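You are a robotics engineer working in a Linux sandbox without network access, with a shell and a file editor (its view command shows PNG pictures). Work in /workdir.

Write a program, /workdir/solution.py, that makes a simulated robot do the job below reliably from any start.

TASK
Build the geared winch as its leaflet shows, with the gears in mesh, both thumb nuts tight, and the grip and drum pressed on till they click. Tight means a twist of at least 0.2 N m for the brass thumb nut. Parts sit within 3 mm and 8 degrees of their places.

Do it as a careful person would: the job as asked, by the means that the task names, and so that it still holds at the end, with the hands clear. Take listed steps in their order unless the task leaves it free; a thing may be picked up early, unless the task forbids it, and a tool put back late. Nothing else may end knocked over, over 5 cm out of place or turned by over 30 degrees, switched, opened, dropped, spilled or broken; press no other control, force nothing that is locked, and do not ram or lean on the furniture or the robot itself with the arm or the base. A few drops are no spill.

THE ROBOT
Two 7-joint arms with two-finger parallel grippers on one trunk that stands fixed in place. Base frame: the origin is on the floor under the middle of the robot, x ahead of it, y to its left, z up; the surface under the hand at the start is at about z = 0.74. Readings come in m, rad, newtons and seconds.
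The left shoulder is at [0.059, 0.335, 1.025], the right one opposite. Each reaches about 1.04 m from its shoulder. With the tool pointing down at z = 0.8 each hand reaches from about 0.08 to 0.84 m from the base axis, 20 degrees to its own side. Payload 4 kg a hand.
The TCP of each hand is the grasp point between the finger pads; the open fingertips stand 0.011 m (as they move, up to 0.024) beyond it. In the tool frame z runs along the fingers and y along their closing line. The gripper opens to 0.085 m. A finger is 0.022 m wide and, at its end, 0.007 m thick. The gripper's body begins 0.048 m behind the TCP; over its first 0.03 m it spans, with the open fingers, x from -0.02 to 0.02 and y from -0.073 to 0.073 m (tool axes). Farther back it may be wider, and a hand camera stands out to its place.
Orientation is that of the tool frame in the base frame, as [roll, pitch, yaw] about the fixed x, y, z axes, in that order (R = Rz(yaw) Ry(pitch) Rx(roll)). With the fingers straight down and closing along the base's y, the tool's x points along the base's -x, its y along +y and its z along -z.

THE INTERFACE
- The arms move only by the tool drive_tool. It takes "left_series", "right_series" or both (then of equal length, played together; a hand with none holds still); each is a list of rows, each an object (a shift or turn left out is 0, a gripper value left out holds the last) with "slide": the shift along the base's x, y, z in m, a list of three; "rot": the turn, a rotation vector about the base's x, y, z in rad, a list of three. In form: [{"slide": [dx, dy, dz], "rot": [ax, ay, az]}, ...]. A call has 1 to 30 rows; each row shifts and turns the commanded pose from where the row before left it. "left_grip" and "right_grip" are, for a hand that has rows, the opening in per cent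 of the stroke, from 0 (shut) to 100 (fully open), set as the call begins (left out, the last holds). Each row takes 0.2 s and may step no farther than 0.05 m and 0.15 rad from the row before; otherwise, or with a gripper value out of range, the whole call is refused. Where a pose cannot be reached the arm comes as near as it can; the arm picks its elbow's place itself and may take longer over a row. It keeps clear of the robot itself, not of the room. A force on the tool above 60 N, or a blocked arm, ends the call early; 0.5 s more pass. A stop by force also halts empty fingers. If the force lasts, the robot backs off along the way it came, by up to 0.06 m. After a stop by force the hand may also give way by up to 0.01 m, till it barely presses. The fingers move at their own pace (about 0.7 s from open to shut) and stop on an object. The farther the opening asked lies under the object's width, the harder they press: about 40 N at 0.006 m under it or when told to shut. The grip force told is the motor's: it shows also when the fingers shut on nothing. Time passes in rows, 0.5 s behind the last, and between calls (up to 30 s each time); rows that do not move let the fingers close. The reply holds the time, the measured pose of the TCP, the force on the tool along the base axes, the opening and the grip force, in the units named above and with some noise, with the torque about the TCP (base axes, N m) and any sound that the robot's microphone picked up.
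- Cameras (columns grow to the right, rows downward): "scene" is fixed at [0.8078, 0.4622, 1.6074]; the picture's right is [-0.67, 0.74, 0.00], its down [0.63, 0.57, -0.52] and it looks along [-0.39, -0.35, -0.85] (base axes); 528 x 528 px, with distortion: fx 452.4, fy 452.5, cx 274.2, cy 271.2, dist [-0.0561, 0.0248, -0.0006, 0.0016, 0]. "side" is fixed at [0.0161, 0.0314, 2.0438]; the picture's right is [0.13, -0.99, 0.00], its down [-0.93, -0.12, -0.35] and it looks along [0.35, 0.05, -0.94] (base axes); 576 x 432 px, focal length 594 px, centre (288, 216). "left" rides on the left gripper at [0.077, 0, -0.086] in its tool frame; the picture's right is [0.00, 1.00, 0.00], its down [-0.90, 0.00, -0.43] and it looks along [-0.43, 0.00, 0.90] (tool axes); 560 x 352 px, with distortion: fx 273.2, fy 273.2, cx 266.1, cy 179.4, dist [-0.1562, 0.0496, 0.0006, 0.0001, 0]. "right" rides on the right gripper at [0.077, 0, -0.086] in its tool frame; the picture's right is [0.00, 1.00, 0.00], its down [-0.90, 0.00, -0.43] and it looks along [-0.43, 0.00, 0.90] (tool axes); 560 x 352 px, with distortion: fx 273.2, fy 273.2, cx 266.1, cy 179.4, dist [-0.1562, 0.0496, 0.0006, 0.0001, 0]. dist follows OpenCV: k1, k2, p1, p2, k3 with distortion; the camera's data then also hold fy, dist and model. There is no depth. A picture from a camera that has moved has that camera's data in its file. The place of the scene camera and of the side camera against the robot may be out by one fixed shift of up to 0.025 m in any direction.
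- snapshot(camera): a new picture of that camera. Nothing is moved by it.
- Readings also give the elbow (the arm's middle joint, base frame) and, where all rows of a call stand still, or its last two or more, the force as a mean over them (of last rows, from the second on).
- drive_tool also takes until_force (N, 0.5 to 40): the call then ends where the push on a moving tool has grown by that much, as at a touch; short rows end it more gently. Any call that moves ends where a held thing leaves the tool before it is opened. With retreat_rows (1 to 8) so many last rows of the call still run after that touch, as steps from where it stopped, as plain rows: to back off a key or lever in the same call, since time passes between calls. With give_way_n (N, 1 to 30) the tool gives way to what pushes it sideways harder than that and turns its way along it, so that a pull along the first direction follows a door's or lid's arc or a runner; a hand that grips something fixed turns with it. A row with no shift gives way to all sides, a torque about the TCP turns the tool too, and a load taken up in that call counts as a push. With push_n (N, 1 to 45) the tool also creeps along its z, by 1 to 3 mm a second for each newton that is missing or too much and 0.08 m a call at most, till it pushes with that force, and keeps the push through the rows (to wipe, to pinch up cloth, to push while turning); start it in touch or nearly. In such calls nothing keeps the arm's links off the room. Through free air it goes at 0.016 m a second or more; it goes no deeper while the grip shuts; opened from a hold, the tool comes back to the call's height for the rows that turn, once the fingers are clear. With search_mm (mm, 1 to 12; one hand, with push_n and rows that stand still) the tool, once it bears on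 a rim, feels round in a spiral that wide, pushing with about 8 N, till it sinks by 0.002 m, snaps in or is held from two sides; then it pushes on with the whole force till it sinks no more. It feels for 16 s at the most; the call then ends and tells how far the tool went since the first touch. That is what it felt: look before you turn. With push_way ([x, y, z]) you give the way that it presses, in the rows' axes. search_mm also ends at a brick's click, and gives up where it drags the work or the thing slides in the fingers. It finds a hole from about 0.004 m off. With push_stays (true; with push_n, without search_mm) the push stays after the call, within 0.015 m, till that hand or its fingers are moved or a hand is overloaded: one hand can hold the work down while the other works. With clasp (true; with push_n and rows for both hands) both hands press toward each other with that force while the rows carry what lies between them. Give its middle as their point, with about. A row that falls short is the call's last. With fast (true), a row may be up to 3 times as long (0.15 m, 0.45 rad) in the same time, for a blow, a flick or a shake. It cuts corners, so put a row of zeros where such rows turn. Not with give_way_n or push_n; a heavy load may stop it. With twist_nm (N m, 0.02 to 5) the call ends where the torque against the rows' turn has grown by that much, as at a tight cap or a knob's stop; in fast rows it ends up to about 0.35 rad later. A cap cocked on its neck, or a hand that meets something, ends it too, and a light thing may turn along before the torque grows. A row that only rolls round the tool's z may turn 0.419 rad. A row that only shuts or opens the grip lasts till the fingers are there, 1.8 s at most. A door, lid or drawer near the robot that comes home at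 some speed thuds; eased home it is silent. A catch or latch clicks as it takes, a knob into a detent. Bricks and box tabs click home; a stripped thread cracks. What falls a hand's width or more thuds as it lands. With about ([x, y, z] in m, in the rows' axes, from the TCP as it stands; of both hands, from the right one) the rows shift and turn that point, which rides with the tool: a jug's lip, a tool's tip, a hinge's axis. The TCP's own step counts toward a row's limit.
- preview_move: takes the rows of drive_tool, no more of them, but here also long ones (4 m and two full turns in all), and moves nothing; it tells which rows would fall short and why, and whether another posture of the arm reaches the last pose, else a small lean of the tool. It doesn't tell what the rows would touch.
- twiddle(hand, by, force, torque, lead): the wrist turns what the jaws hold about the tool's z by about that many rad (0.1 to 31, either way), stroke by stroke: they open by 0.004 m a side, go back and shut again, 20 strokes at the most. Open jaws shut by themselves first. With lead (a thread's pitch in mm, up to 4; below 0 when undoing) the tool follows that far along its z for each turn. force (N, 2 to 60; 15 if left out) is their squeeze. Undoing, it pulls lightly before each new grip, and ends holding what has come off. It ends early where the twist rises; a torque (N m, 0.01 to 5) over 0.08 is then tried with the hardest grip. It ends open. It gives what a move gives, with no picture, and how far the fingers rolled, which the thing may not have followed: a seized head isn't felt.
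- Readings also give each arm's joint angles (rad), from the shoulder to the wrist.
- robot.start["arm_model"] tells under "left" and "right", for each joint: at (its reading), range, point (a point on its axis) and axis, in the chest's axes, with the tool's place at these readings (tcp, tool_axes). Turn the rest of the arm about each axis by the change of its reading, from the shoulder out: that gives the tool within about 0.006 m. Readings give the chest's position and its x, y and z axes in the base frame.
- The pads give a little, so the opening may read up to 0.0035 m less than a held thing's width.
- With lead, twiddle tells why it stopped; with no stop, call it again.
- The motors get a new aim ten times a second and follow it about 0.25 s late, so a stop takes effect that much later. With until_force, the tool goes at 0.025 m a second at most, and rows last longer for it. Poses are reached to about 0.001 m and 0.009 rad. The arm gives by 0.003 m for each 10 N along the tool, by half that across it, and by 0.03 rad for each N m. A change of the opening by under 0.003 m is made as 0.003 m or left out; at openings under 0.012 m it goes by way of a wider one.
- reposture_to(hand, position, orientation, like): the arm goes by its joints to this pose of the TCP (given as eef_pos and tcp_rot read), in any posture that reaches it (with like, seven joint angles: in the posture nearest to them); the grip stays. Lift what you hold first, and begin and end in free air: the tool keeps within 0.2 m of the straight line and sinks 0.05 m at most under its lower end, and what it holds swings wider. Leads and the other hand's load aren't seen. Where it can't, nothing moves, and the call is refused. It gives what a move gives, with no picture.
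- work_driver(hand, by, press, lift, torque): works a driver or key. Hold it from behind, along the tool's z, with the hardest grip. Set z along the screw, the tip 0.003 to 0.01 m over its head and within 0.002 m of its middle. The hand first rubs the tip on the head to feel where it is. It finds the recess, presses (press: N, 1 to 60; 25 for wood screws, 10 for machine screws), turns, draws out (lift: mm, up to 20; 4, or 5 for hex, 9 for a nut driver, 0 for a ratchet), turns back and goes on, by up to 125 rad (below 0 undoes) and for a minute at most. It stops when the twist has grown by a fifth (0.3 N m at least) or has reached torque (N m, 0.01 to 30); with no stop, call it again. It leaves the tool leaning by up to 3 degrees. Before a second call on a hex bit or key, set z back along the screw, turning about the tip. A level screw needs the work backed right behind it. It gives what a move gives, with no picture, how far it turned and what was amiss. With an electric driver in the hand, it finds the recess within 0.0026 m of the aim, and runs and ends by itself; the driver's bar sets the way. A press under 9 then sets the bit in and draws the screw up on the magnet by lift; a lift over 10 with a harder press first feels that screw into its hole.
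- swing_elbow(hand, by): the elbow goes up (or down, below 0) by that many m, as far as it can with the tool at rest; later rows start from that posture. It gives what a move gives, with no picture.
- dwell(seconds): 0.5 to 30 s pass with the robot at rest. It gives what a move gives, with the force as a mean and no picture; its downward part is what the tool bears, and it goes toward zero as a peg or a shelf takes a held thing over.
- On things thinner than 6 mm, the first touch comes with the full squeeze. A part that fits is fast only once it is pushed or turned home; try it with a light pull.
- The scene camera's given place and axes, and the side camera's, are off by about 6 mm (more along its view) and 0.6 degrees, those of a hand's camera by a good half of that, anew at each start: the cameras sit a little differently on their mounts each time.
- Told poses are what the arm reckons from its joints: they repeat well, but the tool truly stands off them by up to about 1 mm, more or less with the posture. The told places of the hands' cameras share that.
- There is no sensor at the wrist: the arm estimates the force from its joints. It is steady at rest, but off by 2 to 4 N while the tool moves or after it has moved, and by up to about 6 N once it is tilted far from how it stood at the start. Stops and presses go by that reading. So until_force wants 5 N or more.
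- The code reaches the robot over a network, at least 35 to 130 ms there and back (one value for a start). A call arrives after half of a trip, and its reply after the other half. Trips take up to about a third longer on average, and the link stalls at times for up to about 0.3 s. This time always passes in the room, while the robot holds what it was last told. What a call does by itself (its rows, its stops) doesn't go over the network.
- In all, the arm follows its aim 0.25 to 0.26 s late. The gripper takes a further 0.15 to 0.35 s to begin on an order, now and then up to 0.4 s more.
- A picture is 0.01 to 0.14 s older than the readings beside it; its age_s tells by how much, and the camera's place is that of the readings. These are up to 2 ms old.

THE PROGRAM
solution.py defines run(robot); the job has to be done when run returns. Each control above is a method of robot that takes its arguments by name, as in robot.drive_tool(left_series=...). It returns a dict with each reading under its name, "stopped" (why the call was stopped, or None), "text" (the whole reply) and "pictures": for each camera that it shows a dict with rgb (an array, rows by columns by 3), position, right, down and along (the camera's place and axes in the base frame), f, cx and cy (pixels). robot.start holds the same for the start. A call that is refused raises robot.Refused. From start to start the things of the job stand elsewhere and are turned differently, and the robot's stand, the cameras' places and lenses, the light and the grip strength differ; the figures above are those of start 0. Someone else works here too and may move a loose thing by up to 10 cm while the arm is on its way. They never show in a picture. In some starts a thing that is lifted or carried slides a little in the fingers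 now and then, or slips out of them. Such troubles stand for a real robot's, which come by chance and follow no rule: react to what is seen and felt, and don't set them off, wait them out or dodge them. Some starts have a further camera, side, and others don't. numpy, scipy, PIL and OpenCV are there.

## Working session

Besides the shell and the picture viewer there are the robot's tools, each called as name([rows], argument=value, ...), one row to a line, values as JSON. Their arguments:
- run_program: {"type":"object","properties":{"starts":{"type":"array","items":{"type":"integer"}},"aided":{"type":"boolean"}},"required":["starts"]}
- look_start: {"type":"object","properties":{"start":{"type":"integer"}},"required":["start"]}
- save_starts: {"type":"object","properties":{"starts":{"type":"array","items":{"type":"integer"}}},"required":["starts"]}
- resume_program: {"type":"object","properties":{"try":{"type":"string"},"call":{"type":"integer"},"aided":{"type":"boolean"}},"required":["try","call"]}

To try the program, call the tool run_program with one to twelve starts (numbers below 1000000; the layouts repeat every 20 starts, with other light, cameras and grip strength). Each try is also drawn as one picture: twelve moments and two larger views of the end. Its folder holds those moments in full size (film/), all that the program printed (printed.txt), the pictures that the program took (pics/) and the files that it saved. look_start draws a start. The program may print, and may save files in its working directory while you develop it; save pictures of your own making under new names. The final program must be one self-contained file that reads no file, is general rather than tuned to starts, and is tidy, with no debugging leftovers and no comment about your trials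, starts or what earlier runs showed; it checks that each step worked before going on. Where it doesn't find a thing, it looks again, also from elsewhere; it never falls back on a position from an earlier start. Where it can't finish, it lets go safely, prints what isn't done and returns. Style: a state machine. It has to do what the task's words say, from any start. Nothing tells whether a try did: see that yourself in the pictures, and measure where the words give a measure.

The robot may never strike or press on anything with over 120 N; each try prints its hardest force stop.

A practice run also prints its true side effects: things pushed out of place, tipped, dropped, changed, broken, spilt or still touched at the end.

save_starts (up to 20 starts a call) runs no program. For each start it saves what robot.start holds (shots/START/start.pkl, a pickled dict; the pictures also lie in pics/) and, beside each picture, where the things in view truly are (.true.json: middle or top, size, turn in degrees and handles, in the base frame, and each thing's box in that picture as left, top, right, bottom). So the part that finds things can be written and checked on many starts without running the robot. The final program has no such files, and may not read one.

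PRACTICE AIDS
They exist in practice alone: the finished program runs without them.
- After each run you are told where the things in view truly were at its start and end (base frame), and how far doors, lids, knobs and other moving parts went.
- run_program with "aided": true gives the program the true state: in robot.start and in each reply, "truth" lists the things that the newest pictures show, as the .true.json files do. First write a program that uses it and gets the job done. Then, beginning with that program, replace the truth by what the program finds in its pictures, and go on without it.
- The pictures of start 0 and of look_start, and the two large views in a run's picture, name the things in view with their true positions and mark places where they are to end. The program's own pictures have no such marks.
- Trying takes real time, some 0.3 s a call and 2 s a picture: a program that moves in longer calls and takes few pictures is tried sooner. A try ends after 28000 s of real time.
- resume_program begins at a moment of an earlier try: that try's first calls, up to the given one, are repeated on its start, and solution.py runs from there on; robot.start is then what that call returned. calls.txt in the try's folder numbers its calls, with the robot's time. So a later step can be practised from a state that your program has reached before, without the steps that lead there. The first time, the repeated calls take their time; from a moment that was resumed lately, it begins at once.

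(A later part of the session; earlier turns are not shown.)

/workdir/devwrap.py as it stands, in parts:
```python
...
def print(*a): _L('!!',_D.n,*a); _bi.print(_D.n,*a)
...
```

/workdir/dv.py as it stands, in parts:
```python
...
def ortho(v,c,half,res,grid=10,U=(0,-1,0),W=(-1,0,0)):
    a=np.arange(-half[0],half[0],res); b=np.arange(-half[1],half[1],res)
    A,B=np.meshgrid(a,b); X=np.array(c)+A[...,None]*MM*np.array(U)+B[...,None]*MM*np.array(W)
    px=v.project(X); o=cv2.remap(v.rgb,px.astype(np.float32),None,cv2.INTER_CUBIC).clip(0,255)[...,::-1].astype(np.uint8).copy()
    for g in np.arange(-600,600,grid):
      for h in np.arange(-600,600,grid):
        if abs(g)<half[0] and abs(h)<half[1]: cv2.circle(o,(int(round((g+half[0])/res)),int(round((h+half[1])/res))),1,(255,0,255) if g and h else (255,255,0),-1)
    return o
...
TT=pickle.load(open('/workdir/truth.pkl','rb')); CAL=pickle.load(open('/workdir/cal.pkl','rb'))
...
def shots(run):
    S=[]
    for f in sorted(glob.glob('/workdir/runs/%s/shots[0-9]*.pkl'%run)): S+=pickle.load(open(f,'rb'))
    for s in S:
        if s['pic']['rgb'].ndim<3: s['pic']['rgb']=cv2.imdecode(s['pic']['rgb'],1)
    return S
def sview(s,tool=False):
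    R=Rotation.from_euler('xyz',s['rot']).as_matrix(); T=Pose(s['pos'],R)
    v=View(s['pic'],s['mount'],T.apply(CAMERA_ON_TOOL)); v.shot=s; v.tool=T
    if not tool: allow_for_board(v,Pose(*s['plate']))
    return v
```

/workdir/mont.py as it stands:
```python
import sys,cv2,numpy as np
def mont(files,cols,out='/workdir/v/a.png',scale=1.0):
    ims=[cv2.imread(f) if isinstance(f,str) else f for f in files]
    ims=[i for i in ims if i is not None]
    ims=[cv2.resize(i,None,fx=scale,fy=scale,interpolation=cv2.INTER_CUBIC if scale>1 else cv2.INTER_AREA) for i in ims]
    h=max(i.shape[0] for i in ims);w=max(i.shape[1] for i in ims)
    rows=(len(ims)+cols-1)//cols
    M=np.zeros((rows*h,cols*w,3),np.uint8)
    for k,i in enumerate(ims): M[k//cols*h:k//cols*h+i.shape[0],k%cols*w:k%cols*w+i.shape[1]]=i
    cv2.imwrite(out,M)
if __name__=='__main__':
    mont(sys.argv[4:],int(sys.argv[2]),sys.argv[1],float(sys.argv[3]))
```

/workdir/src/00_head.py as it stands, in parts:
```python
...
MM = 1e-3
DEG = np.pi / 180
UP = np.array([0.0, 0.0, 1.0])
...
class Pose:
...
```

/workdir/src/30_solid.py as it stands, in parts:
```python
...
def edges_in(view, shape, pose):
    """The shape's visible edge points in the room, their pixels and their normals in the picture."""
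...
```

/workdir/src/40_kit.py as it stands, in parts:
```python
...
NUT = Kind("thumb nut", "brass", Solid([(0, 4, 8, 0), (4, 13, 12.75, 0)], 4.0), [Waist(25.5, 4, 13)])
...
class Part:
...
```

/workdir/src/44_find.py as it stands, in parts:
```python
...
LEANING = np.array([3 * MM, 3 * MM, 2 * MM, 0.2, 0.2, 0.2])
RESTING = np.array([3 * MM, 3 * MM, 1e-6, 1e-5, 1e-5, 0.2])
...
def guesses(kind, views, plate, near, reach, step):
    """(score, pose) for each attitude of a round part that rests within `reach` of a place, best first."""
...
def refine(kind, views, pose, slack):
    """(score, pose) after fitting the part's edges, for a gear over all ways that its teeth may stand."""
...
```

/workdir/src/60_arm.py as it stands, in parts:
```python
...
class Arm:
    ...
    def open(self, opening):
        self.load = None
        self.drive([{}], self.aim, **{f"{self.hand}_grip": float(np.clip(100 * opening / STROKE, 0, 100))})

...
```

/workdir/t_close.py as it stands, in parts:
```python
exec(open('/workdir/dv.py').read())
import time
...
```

```bash
cd /workdir
echo "--- in hand big errors"; grep -h "in hand" runs/013_start*/log.txt runs/012_start*/log.txt | python -c "
import sys,re,numpy as np
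n=0
for l in sys.stdin:
    m=re.search(r'tilt (\S+) hd.*err \[(.*)\] tilt (\S+)',l)
    if m:
        n+=1; e=np.array(m[2].split(),float)
        if 30>abs(e).max()>1.8 or 3<float(m[3])<177: print(l.strip())
print(n)"
echo "--- snaps"; grep -h "heard" runs/01[123]_start*/log.txt | sed -E 's/.*(push_=[0-9]+)?.*(F \[[^]]*\]).*(push_=[0-9]+|until=[0-9]+).*heard: *(.*)/\3 \4/' | cut -c1-60 | sort | uniq -c | sort -rn | head -20
echo "--- peg scores"; python - <<'EOF'
import glob,re,collections
d=collections.defaultdict(list)
for f in glob.glob('/workdir/runs/013_start*/log.txt'):
    k=None
    for l in open(f):
        m=re.match(r'\d+ (LOCATE|SCREW|PRESS) (\d+) ',l)
        if m: k=int(m[2])
        m=re.search(r'find_on_peg \S+ (\S+) d',l)
        if m: d[k].append(float(m[1]))
for k in sorted(d): print(k,sorted(d[k]))
EOF
echo "--- 44"; tail -32 runs/013_start44/log.txt | cut -c1-170
```

```text
--- in hand big errors
in hand [644.5 -36.2 833.5] tilt 0 hd 0.3 err [-0.5  0.8 -1.5] tilt 15
in hand [ 494.3 -102.6  823.7] tilt 0 hd 52.2 err [-0.7 -0.6  3.7] tilt 2
125
--- snaps
      6 push_=27 snap
      4 push_=36 snap
      1 push_=10 snap
--- peg scores
0 [1.0, 1.0, 1.0, 1.0, 1.0, 1.0, 1.0, 1.0, 1.0, 1.0, 1.0, 1.0]
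1 [1.0, 1.0, 1.0, 1.0, 1.0, 1.0, 1.0, 1.0, 1.0, 1.0, 1.0, 1.0]
2 [1.0, 1.0, 1.0, 1.0, 1.0, 1.0, 1.0, 1.0, 1.0]
3 [1.0, 1.0, 1.0, 1.0, 1.0, 1.0, 1.0, 1.0, 1.0]
4 [0.46, 0.46, 0.52, 0.53, 0.53, 0.55, 0.56, 0.64]
5 [0.45, 0.5, 0.55, 0.55, 0.58, 0.59, 0.6, 0.64]
6 [0.7, 0.72, 0.76, 0.76, 0.76, 0.8, 0.81, 0.81]
7 [0.83, 0.89, 0.91, 0.94, 0.94, 0.96, 0.97, 0.97]
8 [0.25, 0.87, 0.89, 0.94, 0.99, 1.01, 1.04, 1.04]
9 [0.77, 0.81, 0.84, 0.85, 0.86, 0.9, 1.05]
10 [0.78, 0.81, 0.86, 0.91, 0.91, 0.92, 0.97]
11 [0.54, 0.54, 0.59, 0.61, 0.62, 0.65, 0.72]
12 [0.94, 0.94, 0.97, 0.99, 0.99]
13 [0.99, 1.04, 1.06, 1.07, 1.1, 1.15, 1.17, 1.17, 1.18, 1.21]
14 [0.16, 0.81, 0.95, 1.01, 1.02, 1.05, 1.11, 1.11, 1.12, 1.13, 1.15]
15 [0.76, 0.82, 0.86, 0.89, 0.89, 0.89, 0.89, 0.91, 0.92, 0.93, 0.93, 0.93, 0.93, 0.93, 0.99, 1.0, 1.0, 1.01, 1.05]
16 [0.78, 0.86, 0.88, 0.88, 0.88, 0.89, 0.89, 0.96]
--- 44
   885 drive l t1979 [645.7 117.6 845.4] F [-15.2   5.   46.3] w0.0 push_=45 
!! 885 PRESS: the red grip does not click
885 RECOVER 15 red grip t1979 real3040
    find_on_peg 0.1s 0.82 d [ 1.1  0.1 -0.8] [645.5 118.6 814. ] tilt 0 hd 0.2 err [-1.5 -1.4  1. ] tilt 0
895 PRESS 15 red grip t1993 real3057
   896 drive l t1995 [626.5 108.5 891. ] F [-0.5  0.8 -2.2] w0.0 left_=0 
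   900 drive l t2005 [644.8 117.8 845.6] F [-5.6  1.  17.9] w0.0 push_=18 
   901 drive l t2007 [645.2 117.2 845.2] F [-9.3  2.6 28. ] w0.0 push_=27 
   902 drive l t2008 [645.3 117.4 845.1] F [-12.9   3.8  36.7] w0.0 push_=36 
   903 drive l t2010 [645.4 117.3 845. ] F [-15.2   4.7  45.1] w0.0 push_=45 
!! 903 PRESS: the red grip does not click
903 RECOVER 15 red grip t2010 real3099
    find_on_peg 0.1s 0.86 d [ 1.2  0.1 -0.8] [645.6 118.6 814. ] tilt 0 hd 0.2 err [-1.4 -1.4  1. ] tilt 0
913 PRESS 15 red grip t2024 real3120
   914 drive l t2026 [626.6 107.9 891.3] F [-1.2 -0.9  0.9] w0.0 left_=0 
   918 drive l t2035 [645.2 118.3 845.6] F [-6.7  1.7 17.6] w0.0 push_=18 
   919 drive l t2037 [645.7 117.8 845.4] F [-10.6   3.3  27.6] w0.0 push_=27 
   920 drive l t2038 [645.8 118.  845.3] F [-13.9   4.1  37.3] w0.0 push_=36 
   921 drive l t2040 [645.8 117.9 845.2] F [-15.6   4.4  45.2] w0.0 push_=45 
!! 921 PRESS: the red grip does not click
921 RECOVER 15 red grip t2040 real3166
    find_on_peg 0.1s 0.76 d [ 1.   0.8 -2.3] [645.5 119.4 812.6] tilt 0 hd 0.2 err [-1.5 -0.6 -0.4] tilt 0
931 PRESS 15 red grip t2055 real3186
   932 drive l t2056 [626.7 108.6 891. ] F [-1.4 -1.2 -0.1] w0.0 left_=0 
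   936 drive l t2066 [645.1 117.9 845.6] F [-8.2  0.5 19. ] w0.0 push_=18 
   937 drive l t2068 [645.6 117.4 845.5] F [-11.2   1.8  27.6] w0.0 push_=27 
   938 drive l t2069 [645.7 117.6 845.4] F [-14.6   3.   36.3] w0.0 push_=36 
   939 drive l t2071 [645.7 117.5 845.3] F [-16.9   3.1  45.7] w0.0 push_=45 
!! 939 PRESS: the red grip does not click
939 FINISH 15 red grip t2071 real3232
!! 940 FINISH: the left arm has no free way
!! 940 Not done: red grip, drum
```

```bash
cd /workdir && tail -3 runs/013_start44/calls.txt; cat runs/013_start44/printed.txt | tail -5; ls runs/013_start44/film; grep -n -A14 "14 thumb nut" runs/013_start44/log.txt | head -48 | cut -c1-190
```

```text
938 2069.2 s drive_tool
939 2070.8 s drive_tool
940 2071.9 s drive_tool
903 PRESS: the red grip does not click
921 PRESS: the red grip does not click
939 PRESS: the red grip does not click
940 FINISH: the left arm has no free way
940 Not done: red grip, drum
00_0s.png
01_55s.png
02_110s.png
03_183s.png
04_286s.png
05_447s.png
06_680s.png
07_840s.png
08_1040s.png
09_1348s.png
10_1747s.png
11_2072s.png
150:597 LOCATE 14 thumb nut t1283 real1701
151-    plan 2.1s right None
152-    pinpoint 1.0s thumb nut 1.12 [574.9 455.9 748.7] tilt 12 hd 0.1 err [-0.1 -1.1  0.7] tilt 15
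153-    pinpoint 1.2s drum 0.33 [571.3 458.3 751. ] tilt 0 hd -0.0 
154-    identify 2.1s thumb nut 2 views 1.12 
155-    pinpoint 1.9s thumb nut 0.77 [575.2 457.7 746.5] tilt 0 hd 0.0 err [ 0.2  0.7 -1.5] tilt 15
156-    pinpoint 2.3s drum 0.28 [574.1 455.5 751. ] tilt 0 hd 0.0 
157-    identify 4.2s thumb nut 4 views 0.77 
158-    plan 0.0s left lean 0 tip [0.  0.  2.5] open 38 cost 0.16 tooltilt 0
159-   617 drive l t1327 [575.2 457.7 766.5] F [-1.4  1.7 -0.3] w25.9 left_=0 
160-    in hand [644.5 -36.2 833.5] tilt 0 hd 0.3 err [-0.5  0.8 -1.5] tilt 15
161-   624 drive l t1338 [644.2 -36.2 837.4] F [-1.4  0.1 -0.2] w25.9 until=8 stopped in row 5 (left hand): FELT
162-   625 drive l t1348 [640.9 -32.3 834.6] F [-0.5  1.1  0.2] w25.9 push_=10 searc=4 stopped in row 5 (left hand): it sank and bears again, or is held from two sides the left tool went sin
163-    lower end let_go 1.3 drop 0
164-    find_on_peg 0.1s 0.16 d [ 0.8  0.7 -7.8] [645.4 -35.6 805.6] tilt 0 hd -0.2 err [ 63.4 -26.6  50.6] tilt 0
--
166:636 RECOVER 14 thumb nut t1365 real1828
167:637 SURVEY 14 thumb nut t1366 real1829
168-    find_leaflet 0.4s [816.7  62.4 740. ] -1
169-    likeliest 0.0s thumb  [582.  -9.]; red gr [467. -52.]; drum [ 620. -102.] of 3
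170:667 LOCATE 14 thumb nut t1415 real1864
171-    pinpoint 1.0s thumb nut 1.00 [581.7  -9.4 755.5] tilt 0 hd 0.0 err [-0.3 -0.4  0.5] tilt 0
172-    pinpoint 1.2s drum 0.31 [579.7  -8.7 760. ] tilt 0 hd -0.0 
173-    identify 2.3s thumb nut 2 views 1.00 
174-    plan 0.0s right lean 0 tip [-0.   0.   2.5] open 38 cost 0.25 tooltilt 0
175-   679 drive r t1444 [582.1  -9.6 774.9] F [ 0.6 -1.5  2.3] w25.9 right=0 
176-    in hand [644.9 -34.6 833. ] tilt 0 hd -89.8 err [-0.1  0.4  0. ] tilt 0
177-    lower end let_go 0.1 drop 0
178-    find_on_peg 0.1s 1.13 d [ 0.  -0.   0.7] [645.  -34.7 813.5] tilt 0 hd -89.8 err [-0.   0.3  0.5] tilt 0
179:697 SCREW 14 thumb nut t1472 real1918
180-   702 twidd r t1544 [643.9 -35.2 823.1] F [ 2.3 -1.7  1.8] w38.4  fingers rolled: 16.755 strokes: 6
181-   704 twidd r t1605 [643.5 -35.5 824. ] F [ 2.2 -0.7  1.4] w38.4  fingers rolled: 12.566 strokes: 5
182-   706 twidd r t1658 [644.1 -34.9 824.9] F [ 1.2 -0.9  3.1] w38.7 the twist at the wrist rose to the torque asked for fingers rolled: 8.762 strokes: 5
183-   708 twidd r t1673 [644.4 -33.9 826.9] F [ 1.6 -1.2  3.3] w38.7 the twist at the wrist rose to the torque asked for fingers rolled: 0.279 strokes: 2
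184-    find_on_peg 0.1s 1.01 d [-0.   0.  -6.7] [644.9 -34.7 806. ] tilt 0 hd -89.8 err [-0.1  0.3  1. ] tilt 0
185-718 LOCATE 15 red grip t1689 real2505
186-    pinpoint 1.0s red grip 0.61 [465.8 -52.  757. ] tilt 0 hd 0.0 err [-0.2  0.   0. ] tilt 0
187-    identify 1.0s red grip 2 views 0.61 
188-    plan 0.1s right lean 10 tip [0. 0. 4.] open 42 cost 0.43 tooltilt 10
189-   730 drive r t1710 [465.8 -56.7 775.5] F [ 1.5 -1.   3. ] w30.1 right=0 
190-    in hand [645.  120.  836.2] tilt 0 hd 0.1 err [-0.   0.   0.2] tilt 1
191-   737 drive r t1723 [644.9 116.2 831.9] F [ 1.3 -2.1  2.5] w30.1 push_=10 searc=4 stopped in row 5 (right hand): it sank and bears again, or is held from two sides the right tool went s
192-    lower end let_go -0.8 drop 0
193-    find_on_peg 0.1s 1.01 d [-0.2  0.3 -0.7] [644.9 120.5 813.6] tilt 0 hd 0.2 err [-0.1  0.5  0.6] tilt 0
```

View /workdir/runs/013_start44/film.png

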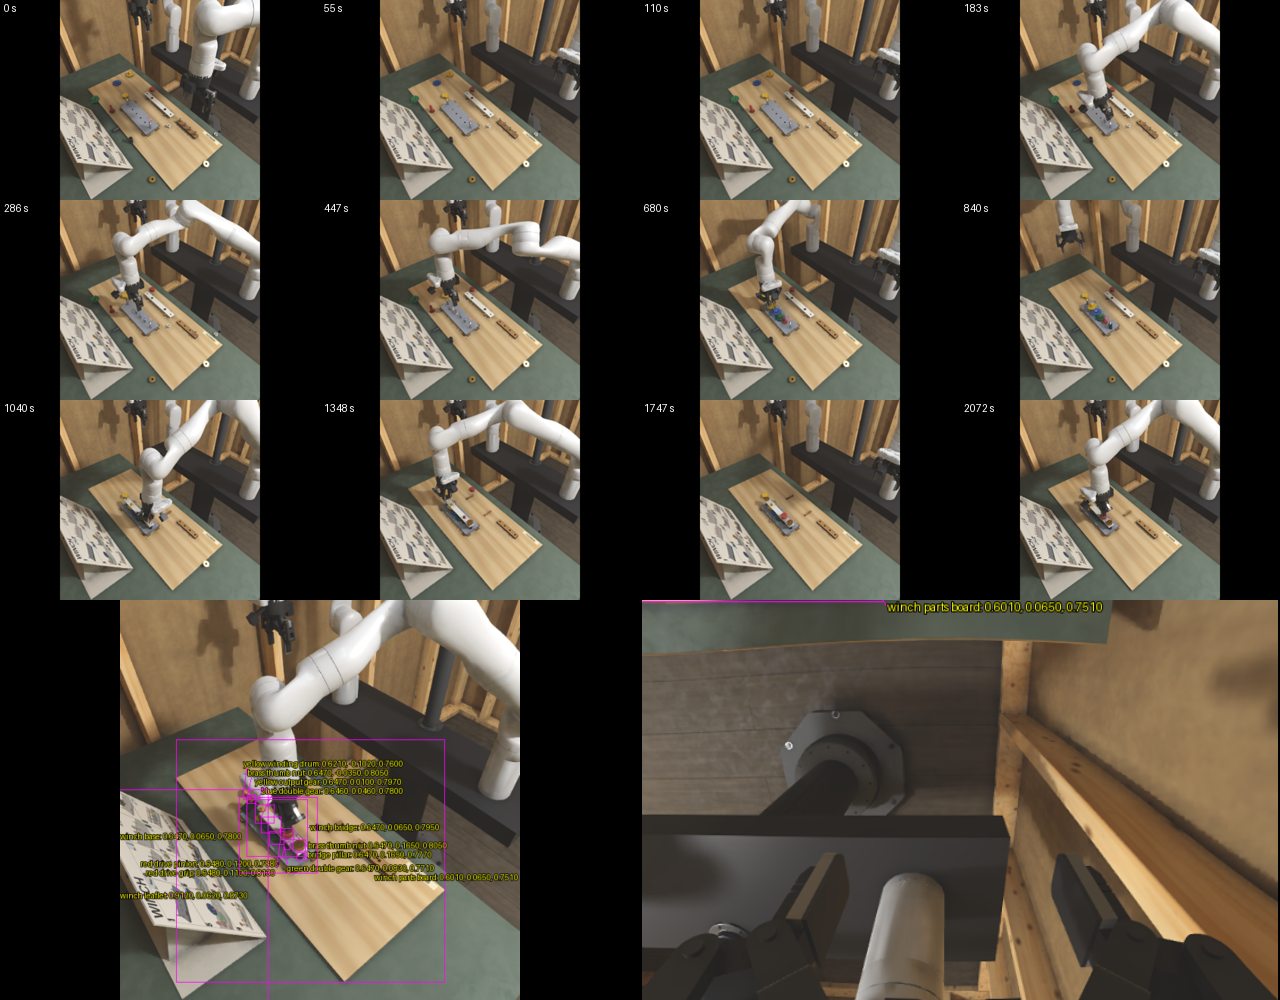

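```bash
cd /workdir && cat > t_n.py <<'EOF'
exec(open('/workdir/dv.py').read())
S=[s for s in shots('013_start44') if 597<s['n']<617]; V=[sview(s) for s in S]; P=Pose(*S[0]['plate'])
print([(s['n'],s['tag']) for s in S])
rough=Part(NUT,Pose([.575,.456,.742]))
for vs in (V[:2],V[2:],V):
    ranked=guesses(NUT,vs,P,rough.middle,14*MM,15*DEG)
    print(len(vs))
    for sc,po in ranked[:6]:
        r=refine(NUT,vs,po,LEANING); print('  %.2f tilt %.0f'%(sc,po.tilt/DEG),Part(NUT,po).middle*1e3,'-> %.2f tilt %.0f'%(r[0],r[1].tilt/DEG),Part(NUT,r[1]).middle*1e3,sum(len(edges_in(v,NUT.shape,r[1])[0]) for v in vs))
    for tilt in (0,np.pi/2,np.pi):
        po=[p for _,p in ranked if abs(p.tilt-tilt)<.01][0]; r=refine(NUT,vs,po,RESTING); print('  R %.2f tilt %.0f'%(r[0],r[1].tilt/DEG),Part(NUT,r[1]).middle*1e3,sum(len(edges_in(v,NUT.shape,r[1])[0]) for v in vs))
EOF
python t_n.py; cat t_close.py | head -40
```

```text
[(600, 'locate 14 thumb nut'), (604, 'locate 14 thumb nut'), (608, 'locate 14 thumb nut'), (612, 'locate 14 thumb nut')]
2
  1.12 tilt 15 [575.4   455.6   748.331] -> 1.12 tilt 12 [574.943 455.85  748.683] 170
  1.03 tilt 15 [576.2   456.4   748.331] -> 1.11 tilt 13 [575.421 455.868 748.667] 168
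  1.01 tilt 15 [573.8   456.4   748.331] -> 1.11 tilt 13 [574.699 455.837 748.742] 169
  0.97 tilt 30 [576.2   454.8   749.595] -> 1.04 tilt 22 [575.836 455.088 749.249] 170
  0.96 tilt 30 [575.4   454.    749.595] -> 1.08 tilt 17 [574.689 455.475 749.048] 167
  0.94 tilt 0 [575.4 456.4 746.5] -> 1.12 tilt 12 [574.971 455.939 748.579] 170
  R 0.75 tilt 0 [574.863 456.647 746.5  ] 170
  R 0.49 tilt 90 [575.066 458.773 752.641] 239
  R 0.53 tilt 180 [574.854 456.494 746.5  ] 264
2
  0.97 tilt 15 [575.4   455.6   748.331] -> 0.91 tilt 12 [574.933 456.152 748.391] 173
  0.88 tilt 30 [575.4   454.8   749.595] -> 0.85 tilt 23 [575.464 454.843 749.302] 174
  0.88 tilt 15 [573.8   456.4   748.331] -> 0.90 tilt 12 [574.593 456.322 748.421] 173
  0.86 tilt 15 [576.2   456.4   748.331] -> 0.89 tilt 10 [575.751 456.469 748.671] 173
  0.86 tilt 0 [575.4 457.2 746.5] -> 0.88 tilt 7 [575.125 456.707 747.959] 172
  0.85 tilt 30 [573.8   454.8   749.595] -> 0.82 tilt 26 [573.796 454.835 748.977] 175
  R 0.74 tilt 0 [575.248 457.595 746.5  ] 171
  R 0.46 tilt 90 [571.192 457.365 752.641] 241
  R 0.43 tilt 180 [573.739 457.728 746.5  ] 263
4
  1.04 tilt 15 [575.4   455.6   748.331] -> 1.02 tilt 13 [574.969 455.965 748.961] 345
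  0.95 tilt 15 [576.2   456.4   748.331] -> 1.00 tilt 14 [575.544 455.838 748.822] 343
  0.94 tilt 15 [573.8   456.4   748.331] -> 1.00 tilt 12 [574.685 456.094 748.944] 342
  0.92 tilt 30 [575.4   454.    749.595] -> 0.97 tilt 19 [575.631 455.294 749.029] 339
  0.90 tilt 0 [575.4 457.2 746.5] -> 0.99 tilt 12 [575.111 456.143 748.301] 341
  0.90 tilt 30 [573.8   454.8   749.595] -> 0.97 tilt 19 [574.293 455.461 748.855] 343
  R 0.77 tilt 0 [575.173 457.712 746.5  ] 341
  R 0.39 tilt 90 [571.388 458.489 752.641] 490
  R 0.43 tilt 180 [574.808 456.544 746.5  ] 527
exec(open('/workdir/dv.py').read())
import time
ims=[];res={}
for s in STARTS[int(sys.argv[1])::2]:
    V,P=load(s); tags=[]
    for v in V:
        if v.shot['tag'].startswith('close') and 'rack' not in v.shot['tag'] and v.shot['tag'] not in tags: tags.append(v.shot['tag'])
    for tag in tags:
        vs=[v for v in V if v.shot['tag']==tag]; name=' '.join(tag.split()[1:-2]); xy=np.array(list(map(float,tag.split()[-2:])))
        t=min([t for t in TT[s%20] if t['name']==name],key=lambda t:np.linalg.norm(t['centre'][:2]-xy)); k=KN[name]
        t0=time.time(); sc,p=pinpoint(k,vs,P,Part(k,Pose(np.r_[xy+[0.004,-0.003],BOARD_Z])))
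        e=(mid(k,p)-t['centre'])*1e3; tl=np.degrees(p.tilt); bad=np.abs(e).max()>2.2 or min(abs(tl-t['tilt']),abs(180-tl-t['tilt']) if k.reversible else 99)>3
        res.setdefault(k.name,[]).append(round(float(sc),2))
        if bad or t['tilt']%180: print(s,k.name[:12],len(vs),'%.2f'%sc,e.round(1),'%.0f/%d'%(tl,t['tilt']),'%.1fs'%(time.time()-t0),'BAD' if bad else '',flush=True)
        if bad: ims+=[overlay(v,[(k.shape,p)],mid(k,p),45,3) for v in vs]
if ims: mont(ims,6,'v/%s.png'%'ab'[int(sys.argv[1])])
for k in res: print(k,sorted(res[k]))
```

```bash
cd /workdir && f(){ grep -E "FORCED|^!!|identify|plan .* (None|lean)|PUT_BY" runs/013_start$1/log.txt | awk "NR>=$2 && NR<=$3" | cut -c1-150; }; echo 56; f 56 5 22; echo 58; grep -E "FORCED|^!!|identify|pinpoint.*bridge|plan .* (None|lean)|PUT_BY" runs/013_start58/log.txt | tail -12 | cut -c1-150;  echo 59;  grep -E "FORCED|^!!|identify|pinpoint.*bridge|plan .* (None|lean)|PUT_BY" runs/013_start59/log.txt | tail -8 | cut -c1-150; echo 53; f 53 2 30; echo 43;  grep -E "FORCED|^!!|pinpoint|plan .* (None|lean)|PUT_BY" runs/013_start43/log.txt | tail -14 | cut -c1-150
```

```text
56
!! 130 PICK: the part has left the fingers
    plan 2.3s left None
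    plan 2.3s right None
    identify 0.6s axle 2 views 0.44 [324.2 178.4 753. ] tilt 90 hd -0.1 err [ 14.2 -34.6 -15. ] tilt 0
    identify 1.2s axle 4 views 0.31 [324.2 188.2 753. ] tilt 90 hd -0.1 err [ 14.2 -24.8 -15. ] tilt 0
!! 182 LOCATE: the axle is not where it was
    identify 0.0s axle 2 views 1.00 [310.7 246.9 768. ] tilt 0 hd -0.1 err [ 0.7 -0.1 -0. ] tilt 0
    plan 0.4s left lean 10 tip [ 0. -0. 21.] open 20 cost 0.47 tooltilt 10
    identify 0.6s axle 2 views 0.58 [325.9 266.9 753. ] tilt 90 hd 0.4 err [ 15.9 -14.1 -15. ] tilt 0
    identify 1.2s axle 4 views 0.37 [324.3 265.  753. ] tilt 90 hd 0.5 err [ 14.3 -16.  -15. ] tilt 0
!! 261 LOCATE: the axle is not where it was
    plan 2.4s left None
    plan 2.5s right None
    identify 0.6s axle 2 views 0.48 [324.3 242.1 753. ] tilt 90 hd -0.0 err [ 14.3  29.1 -15. ] tilt 0
    identify 1.2s axle 4 views 0.30 [324.3 234.3 753. ] tilt 90 hd 0.1 err [ 14.3  21.3 -15. ] tilt 0
!! 313 LOCATE: the axle is not where it was
    plan 2.2s left None
    plan 2.2s right None
58
    plan 0.2s left None
    plan 0.2s right None
    pinpoint 0.1s bridge 0.93 [482.3  75.7 764.2] tilt 6 hd -14.2 err [-1.7  0.7 -3.8] tilt 179
    identify 0.1s bridge 2 views 0.93 
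    pinpoint 0.2s bridge 0.98 [482.8  75.4 765.3] tilt 3 hd -14.1 err [-1.2  0.4 -2.7] tilt 179
    identify 0.2s bridge 4 views 0.98 
    plan 0.2s left None
    plan 0.2s right None
    plan 0.2s left None
    plan 0.2s right None
!! 1107 PICK: there is no way to take the bridge
!! 1110 Not done: bridge, thumb nut, thumb nut, red grip, drum
59
    pinpoint 0.1s bridge 1.41 [566.3 -33.  752.5] tilt 0 hd -0.2 err [0.3 0.  0.5] tilt 0
    identify 0.1s bridge 2 views 1.41 
    plan 0.2s right None
    plan 0.2s left None
    plan 0.2s right None
    plan 0.2s left None
!! 829 PICK: there is no way to take the bridge
!! 832 Not done: bridge, thumb nut, thumb nut, red grip, drum
53
    plan 0.1s left lean 0 tip [ 0. -0. 21.] open 20 cost 0.15 tooltilt 0
FORCED DROP 0.7053583109116106 [555.   53.  863.9]
!! 100 CARRY: the part has left the fingers
    plan 2.2s left None
    plan 2.2s right None
    identify 0.6s axle 2 views 0.46 [474.  125.1 753. ] tilt 90 hd -0.7 err [ 14.  -37.9 -15. ] tilt 0
    identify 1.3s axle 4 views 0.38 [473.2 125.2 753. ] tilt 90 hd 2.1 err [ 13.2 -37.8 -15. ] tilt 0
!! 148 LOCATE: the axle is not where it was
    identify 0.0s axle 2 views 1.00 [459.7 163.7 768. ] tilt 0 hd 0.2 err [-0.3  0.7  0. ] tilt 0
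    plan 0.1s left lean 0 tip [ 0. -0. 21.] open 20 cost 0.17 tooltilt 0
    identify 0.0s axle 2 views 1.00 [459.6 198.  768. ] tilt 0 hd 0.2 err [-0.4  1.  -0. ] tilt 0
    plan 0.1s left lean 0 tip [-0.  0. 21.] open 20 cost 0.19 tooltilt 0
    identify 0.6s axle 2 views 0.45 [473.7 220.5 753. ] tilt 90 hd 0.5 err [ 13.7 -10.5 -15. ] tilt 0
    identify 1.4s axle 4 views 0.42 [473.7 217.2 753. ] tilt 90 hd 0.5 err [ 13.7 -13.8 -15. ] tilt 0
!! 255 LOCATE: the axle is not where it was
    plan 2.2s left None
    plan 2.3s right None
    identify 0.6s axle 2 views 0.64 [473.3 189.8 753. ] tilt 90 hd -0.0 err [ 13.3 -41.2 -15. ] tilt 0
    identify 1.4s axle 4 views 0.38 [473.3 186.5 753. ] tilt 90 hd 0.1 err [ 13.3 -44.5 -15. ] tilt 0
!! 304 LOCATE: the axle is not where it was
    plan 2.3s left None
    plan 2.3s right None
    identify 0.7s axle 2 views 0.66 [473.4 178.3 753. ] tilt 90 hd 0.3 err [ 13.4 -52.7 -15. ] tilt 0
    identify 1.3s axle 4 views 0.40 [473.3 167.  753. ] tilt 90 hd 0.3 err [ 13.3 -64.  -15. ] tilt 0
!! 351 LOCATE: the axle is not where it was
    identify 0.0s axle 2 views 1.00 [459.4 231.8 768. ] tilt 0 hd 0.2 err [-0.6  0.8  0. ] tilt 0
    plan 0.1s left lean 0 tip [ 0.  0. 21.] open 20 cost 0.20 tooltilt 0
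!! 398 CARRY: the part has left the fingers
    plan 2.3s left None
43
    pinpoint 0.5s short spacer 1.02 [296.1  61.4 756.7] tilt 90 hd 4.2 err [ 1.1 -0.6 -0.3] tilt 90
    pinpoint 0.5s tall spacer 0.73 [300.5  62.  756.7] tilt 90 hd 4.6 err [-128.5 -106.    -1.3] tilt 0
    pinpoint 0.9s short spacer 0.79 [296.   61.5 756.7] tilt 90 hd 4.1 err [ 1.  -0.5 -0.3] tilt 90
    pinpoint 0.9s tall spacer 0.55 [300.5  61.9 756.7] tilt 90 hd -10.4 err [-128.5 -106.1   -1.3] tilt 0
    plan 1.4s right None
    plan 1.4s left None
    plan 1.4s right None
    plan 1.4s left None
    plan 1.4s right None
    plan 1.4s left None
    plan 1.4s right None
    plan 1.4s left None
!! 595 PICK: there is no way to take the short spacer
!! 598 Not done: short spacer, tall spacer, red pinion, green double gear, blue double gear, yellow output gear, pillar, pillar, bridge, thumb nut, th
```

```bash
cd /workdir && cat > t_c.py <<'EOF'
exec(open('/workdir/dv.py').read())
print([(n,[t['tilt'] for t in TT[n] if 'winch bridge'==t['name']]) for n in range(20)])
S=shots('013_start53'); P=Pose(*S[40]['plate'])
C=[s for s in S if s['tag'].startswith('calibrate')]
ims=[]
for s in (C[0],C[4],C[7],C[12]):
    s['mount']=[q for q in S if q['hand']==s['hand']][-1]['mount']; v=sview(s); ims.append(ortho(v,P.pos-UP*.010,(140,70),0.45,10))
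mont(ims,2)
EOF
python t_c.py
```

```text
[(0, [0]), (1, [0]), (2, [0]), (3, [0]), (4, [0]), (5, [0]), (6, [0]), (7, [0]), (8, [0]), (9, [0]), (10, [0]), (11, [0]), (12, [0]), (13, [0]), (14, [0]), (15, [0]), (16, [0]), (17, [0]), (18, [0]), (19, [0])]
```

View /workdir/v/a.png

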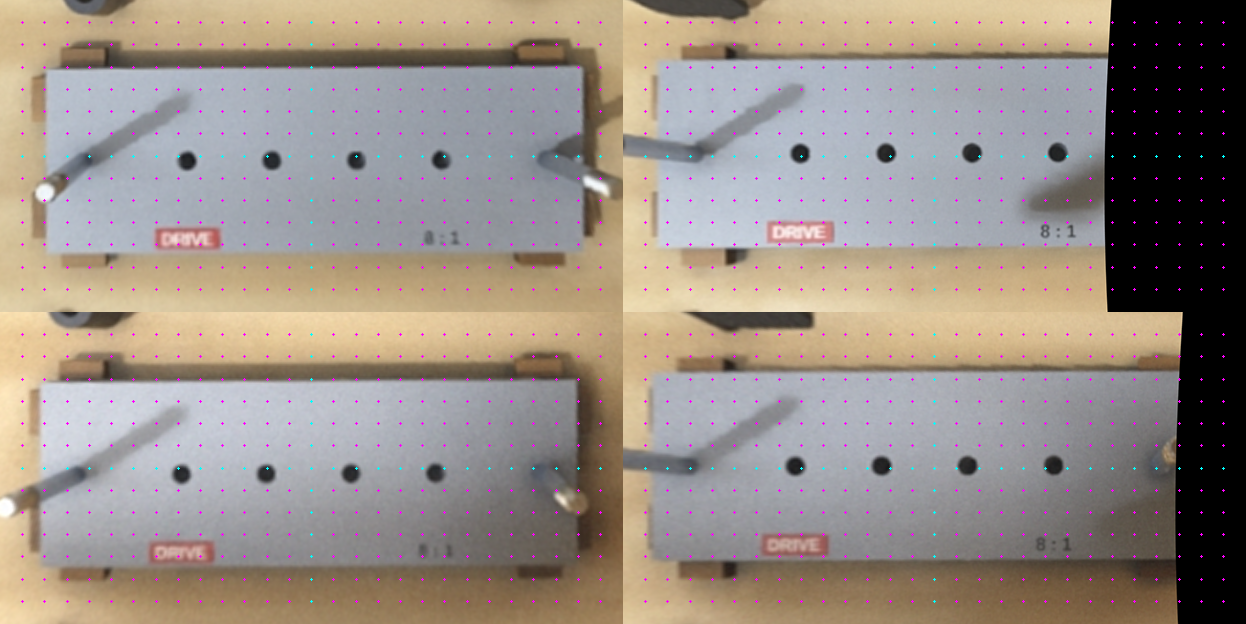

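```bash
cd /workdir && cat > t_c.py <<'EOF'
exec(open('/workdir/dv.py').read())
S=[s for s in shots('013_start58') if s['tag'].startswith('locate 12')]
print(len(S))
mont([S[i]['pic']['rgb'][...,::-1].copy() for i in (0,1,-4,-3)],2)
EOF
python t_c.py
```

```text
38
```

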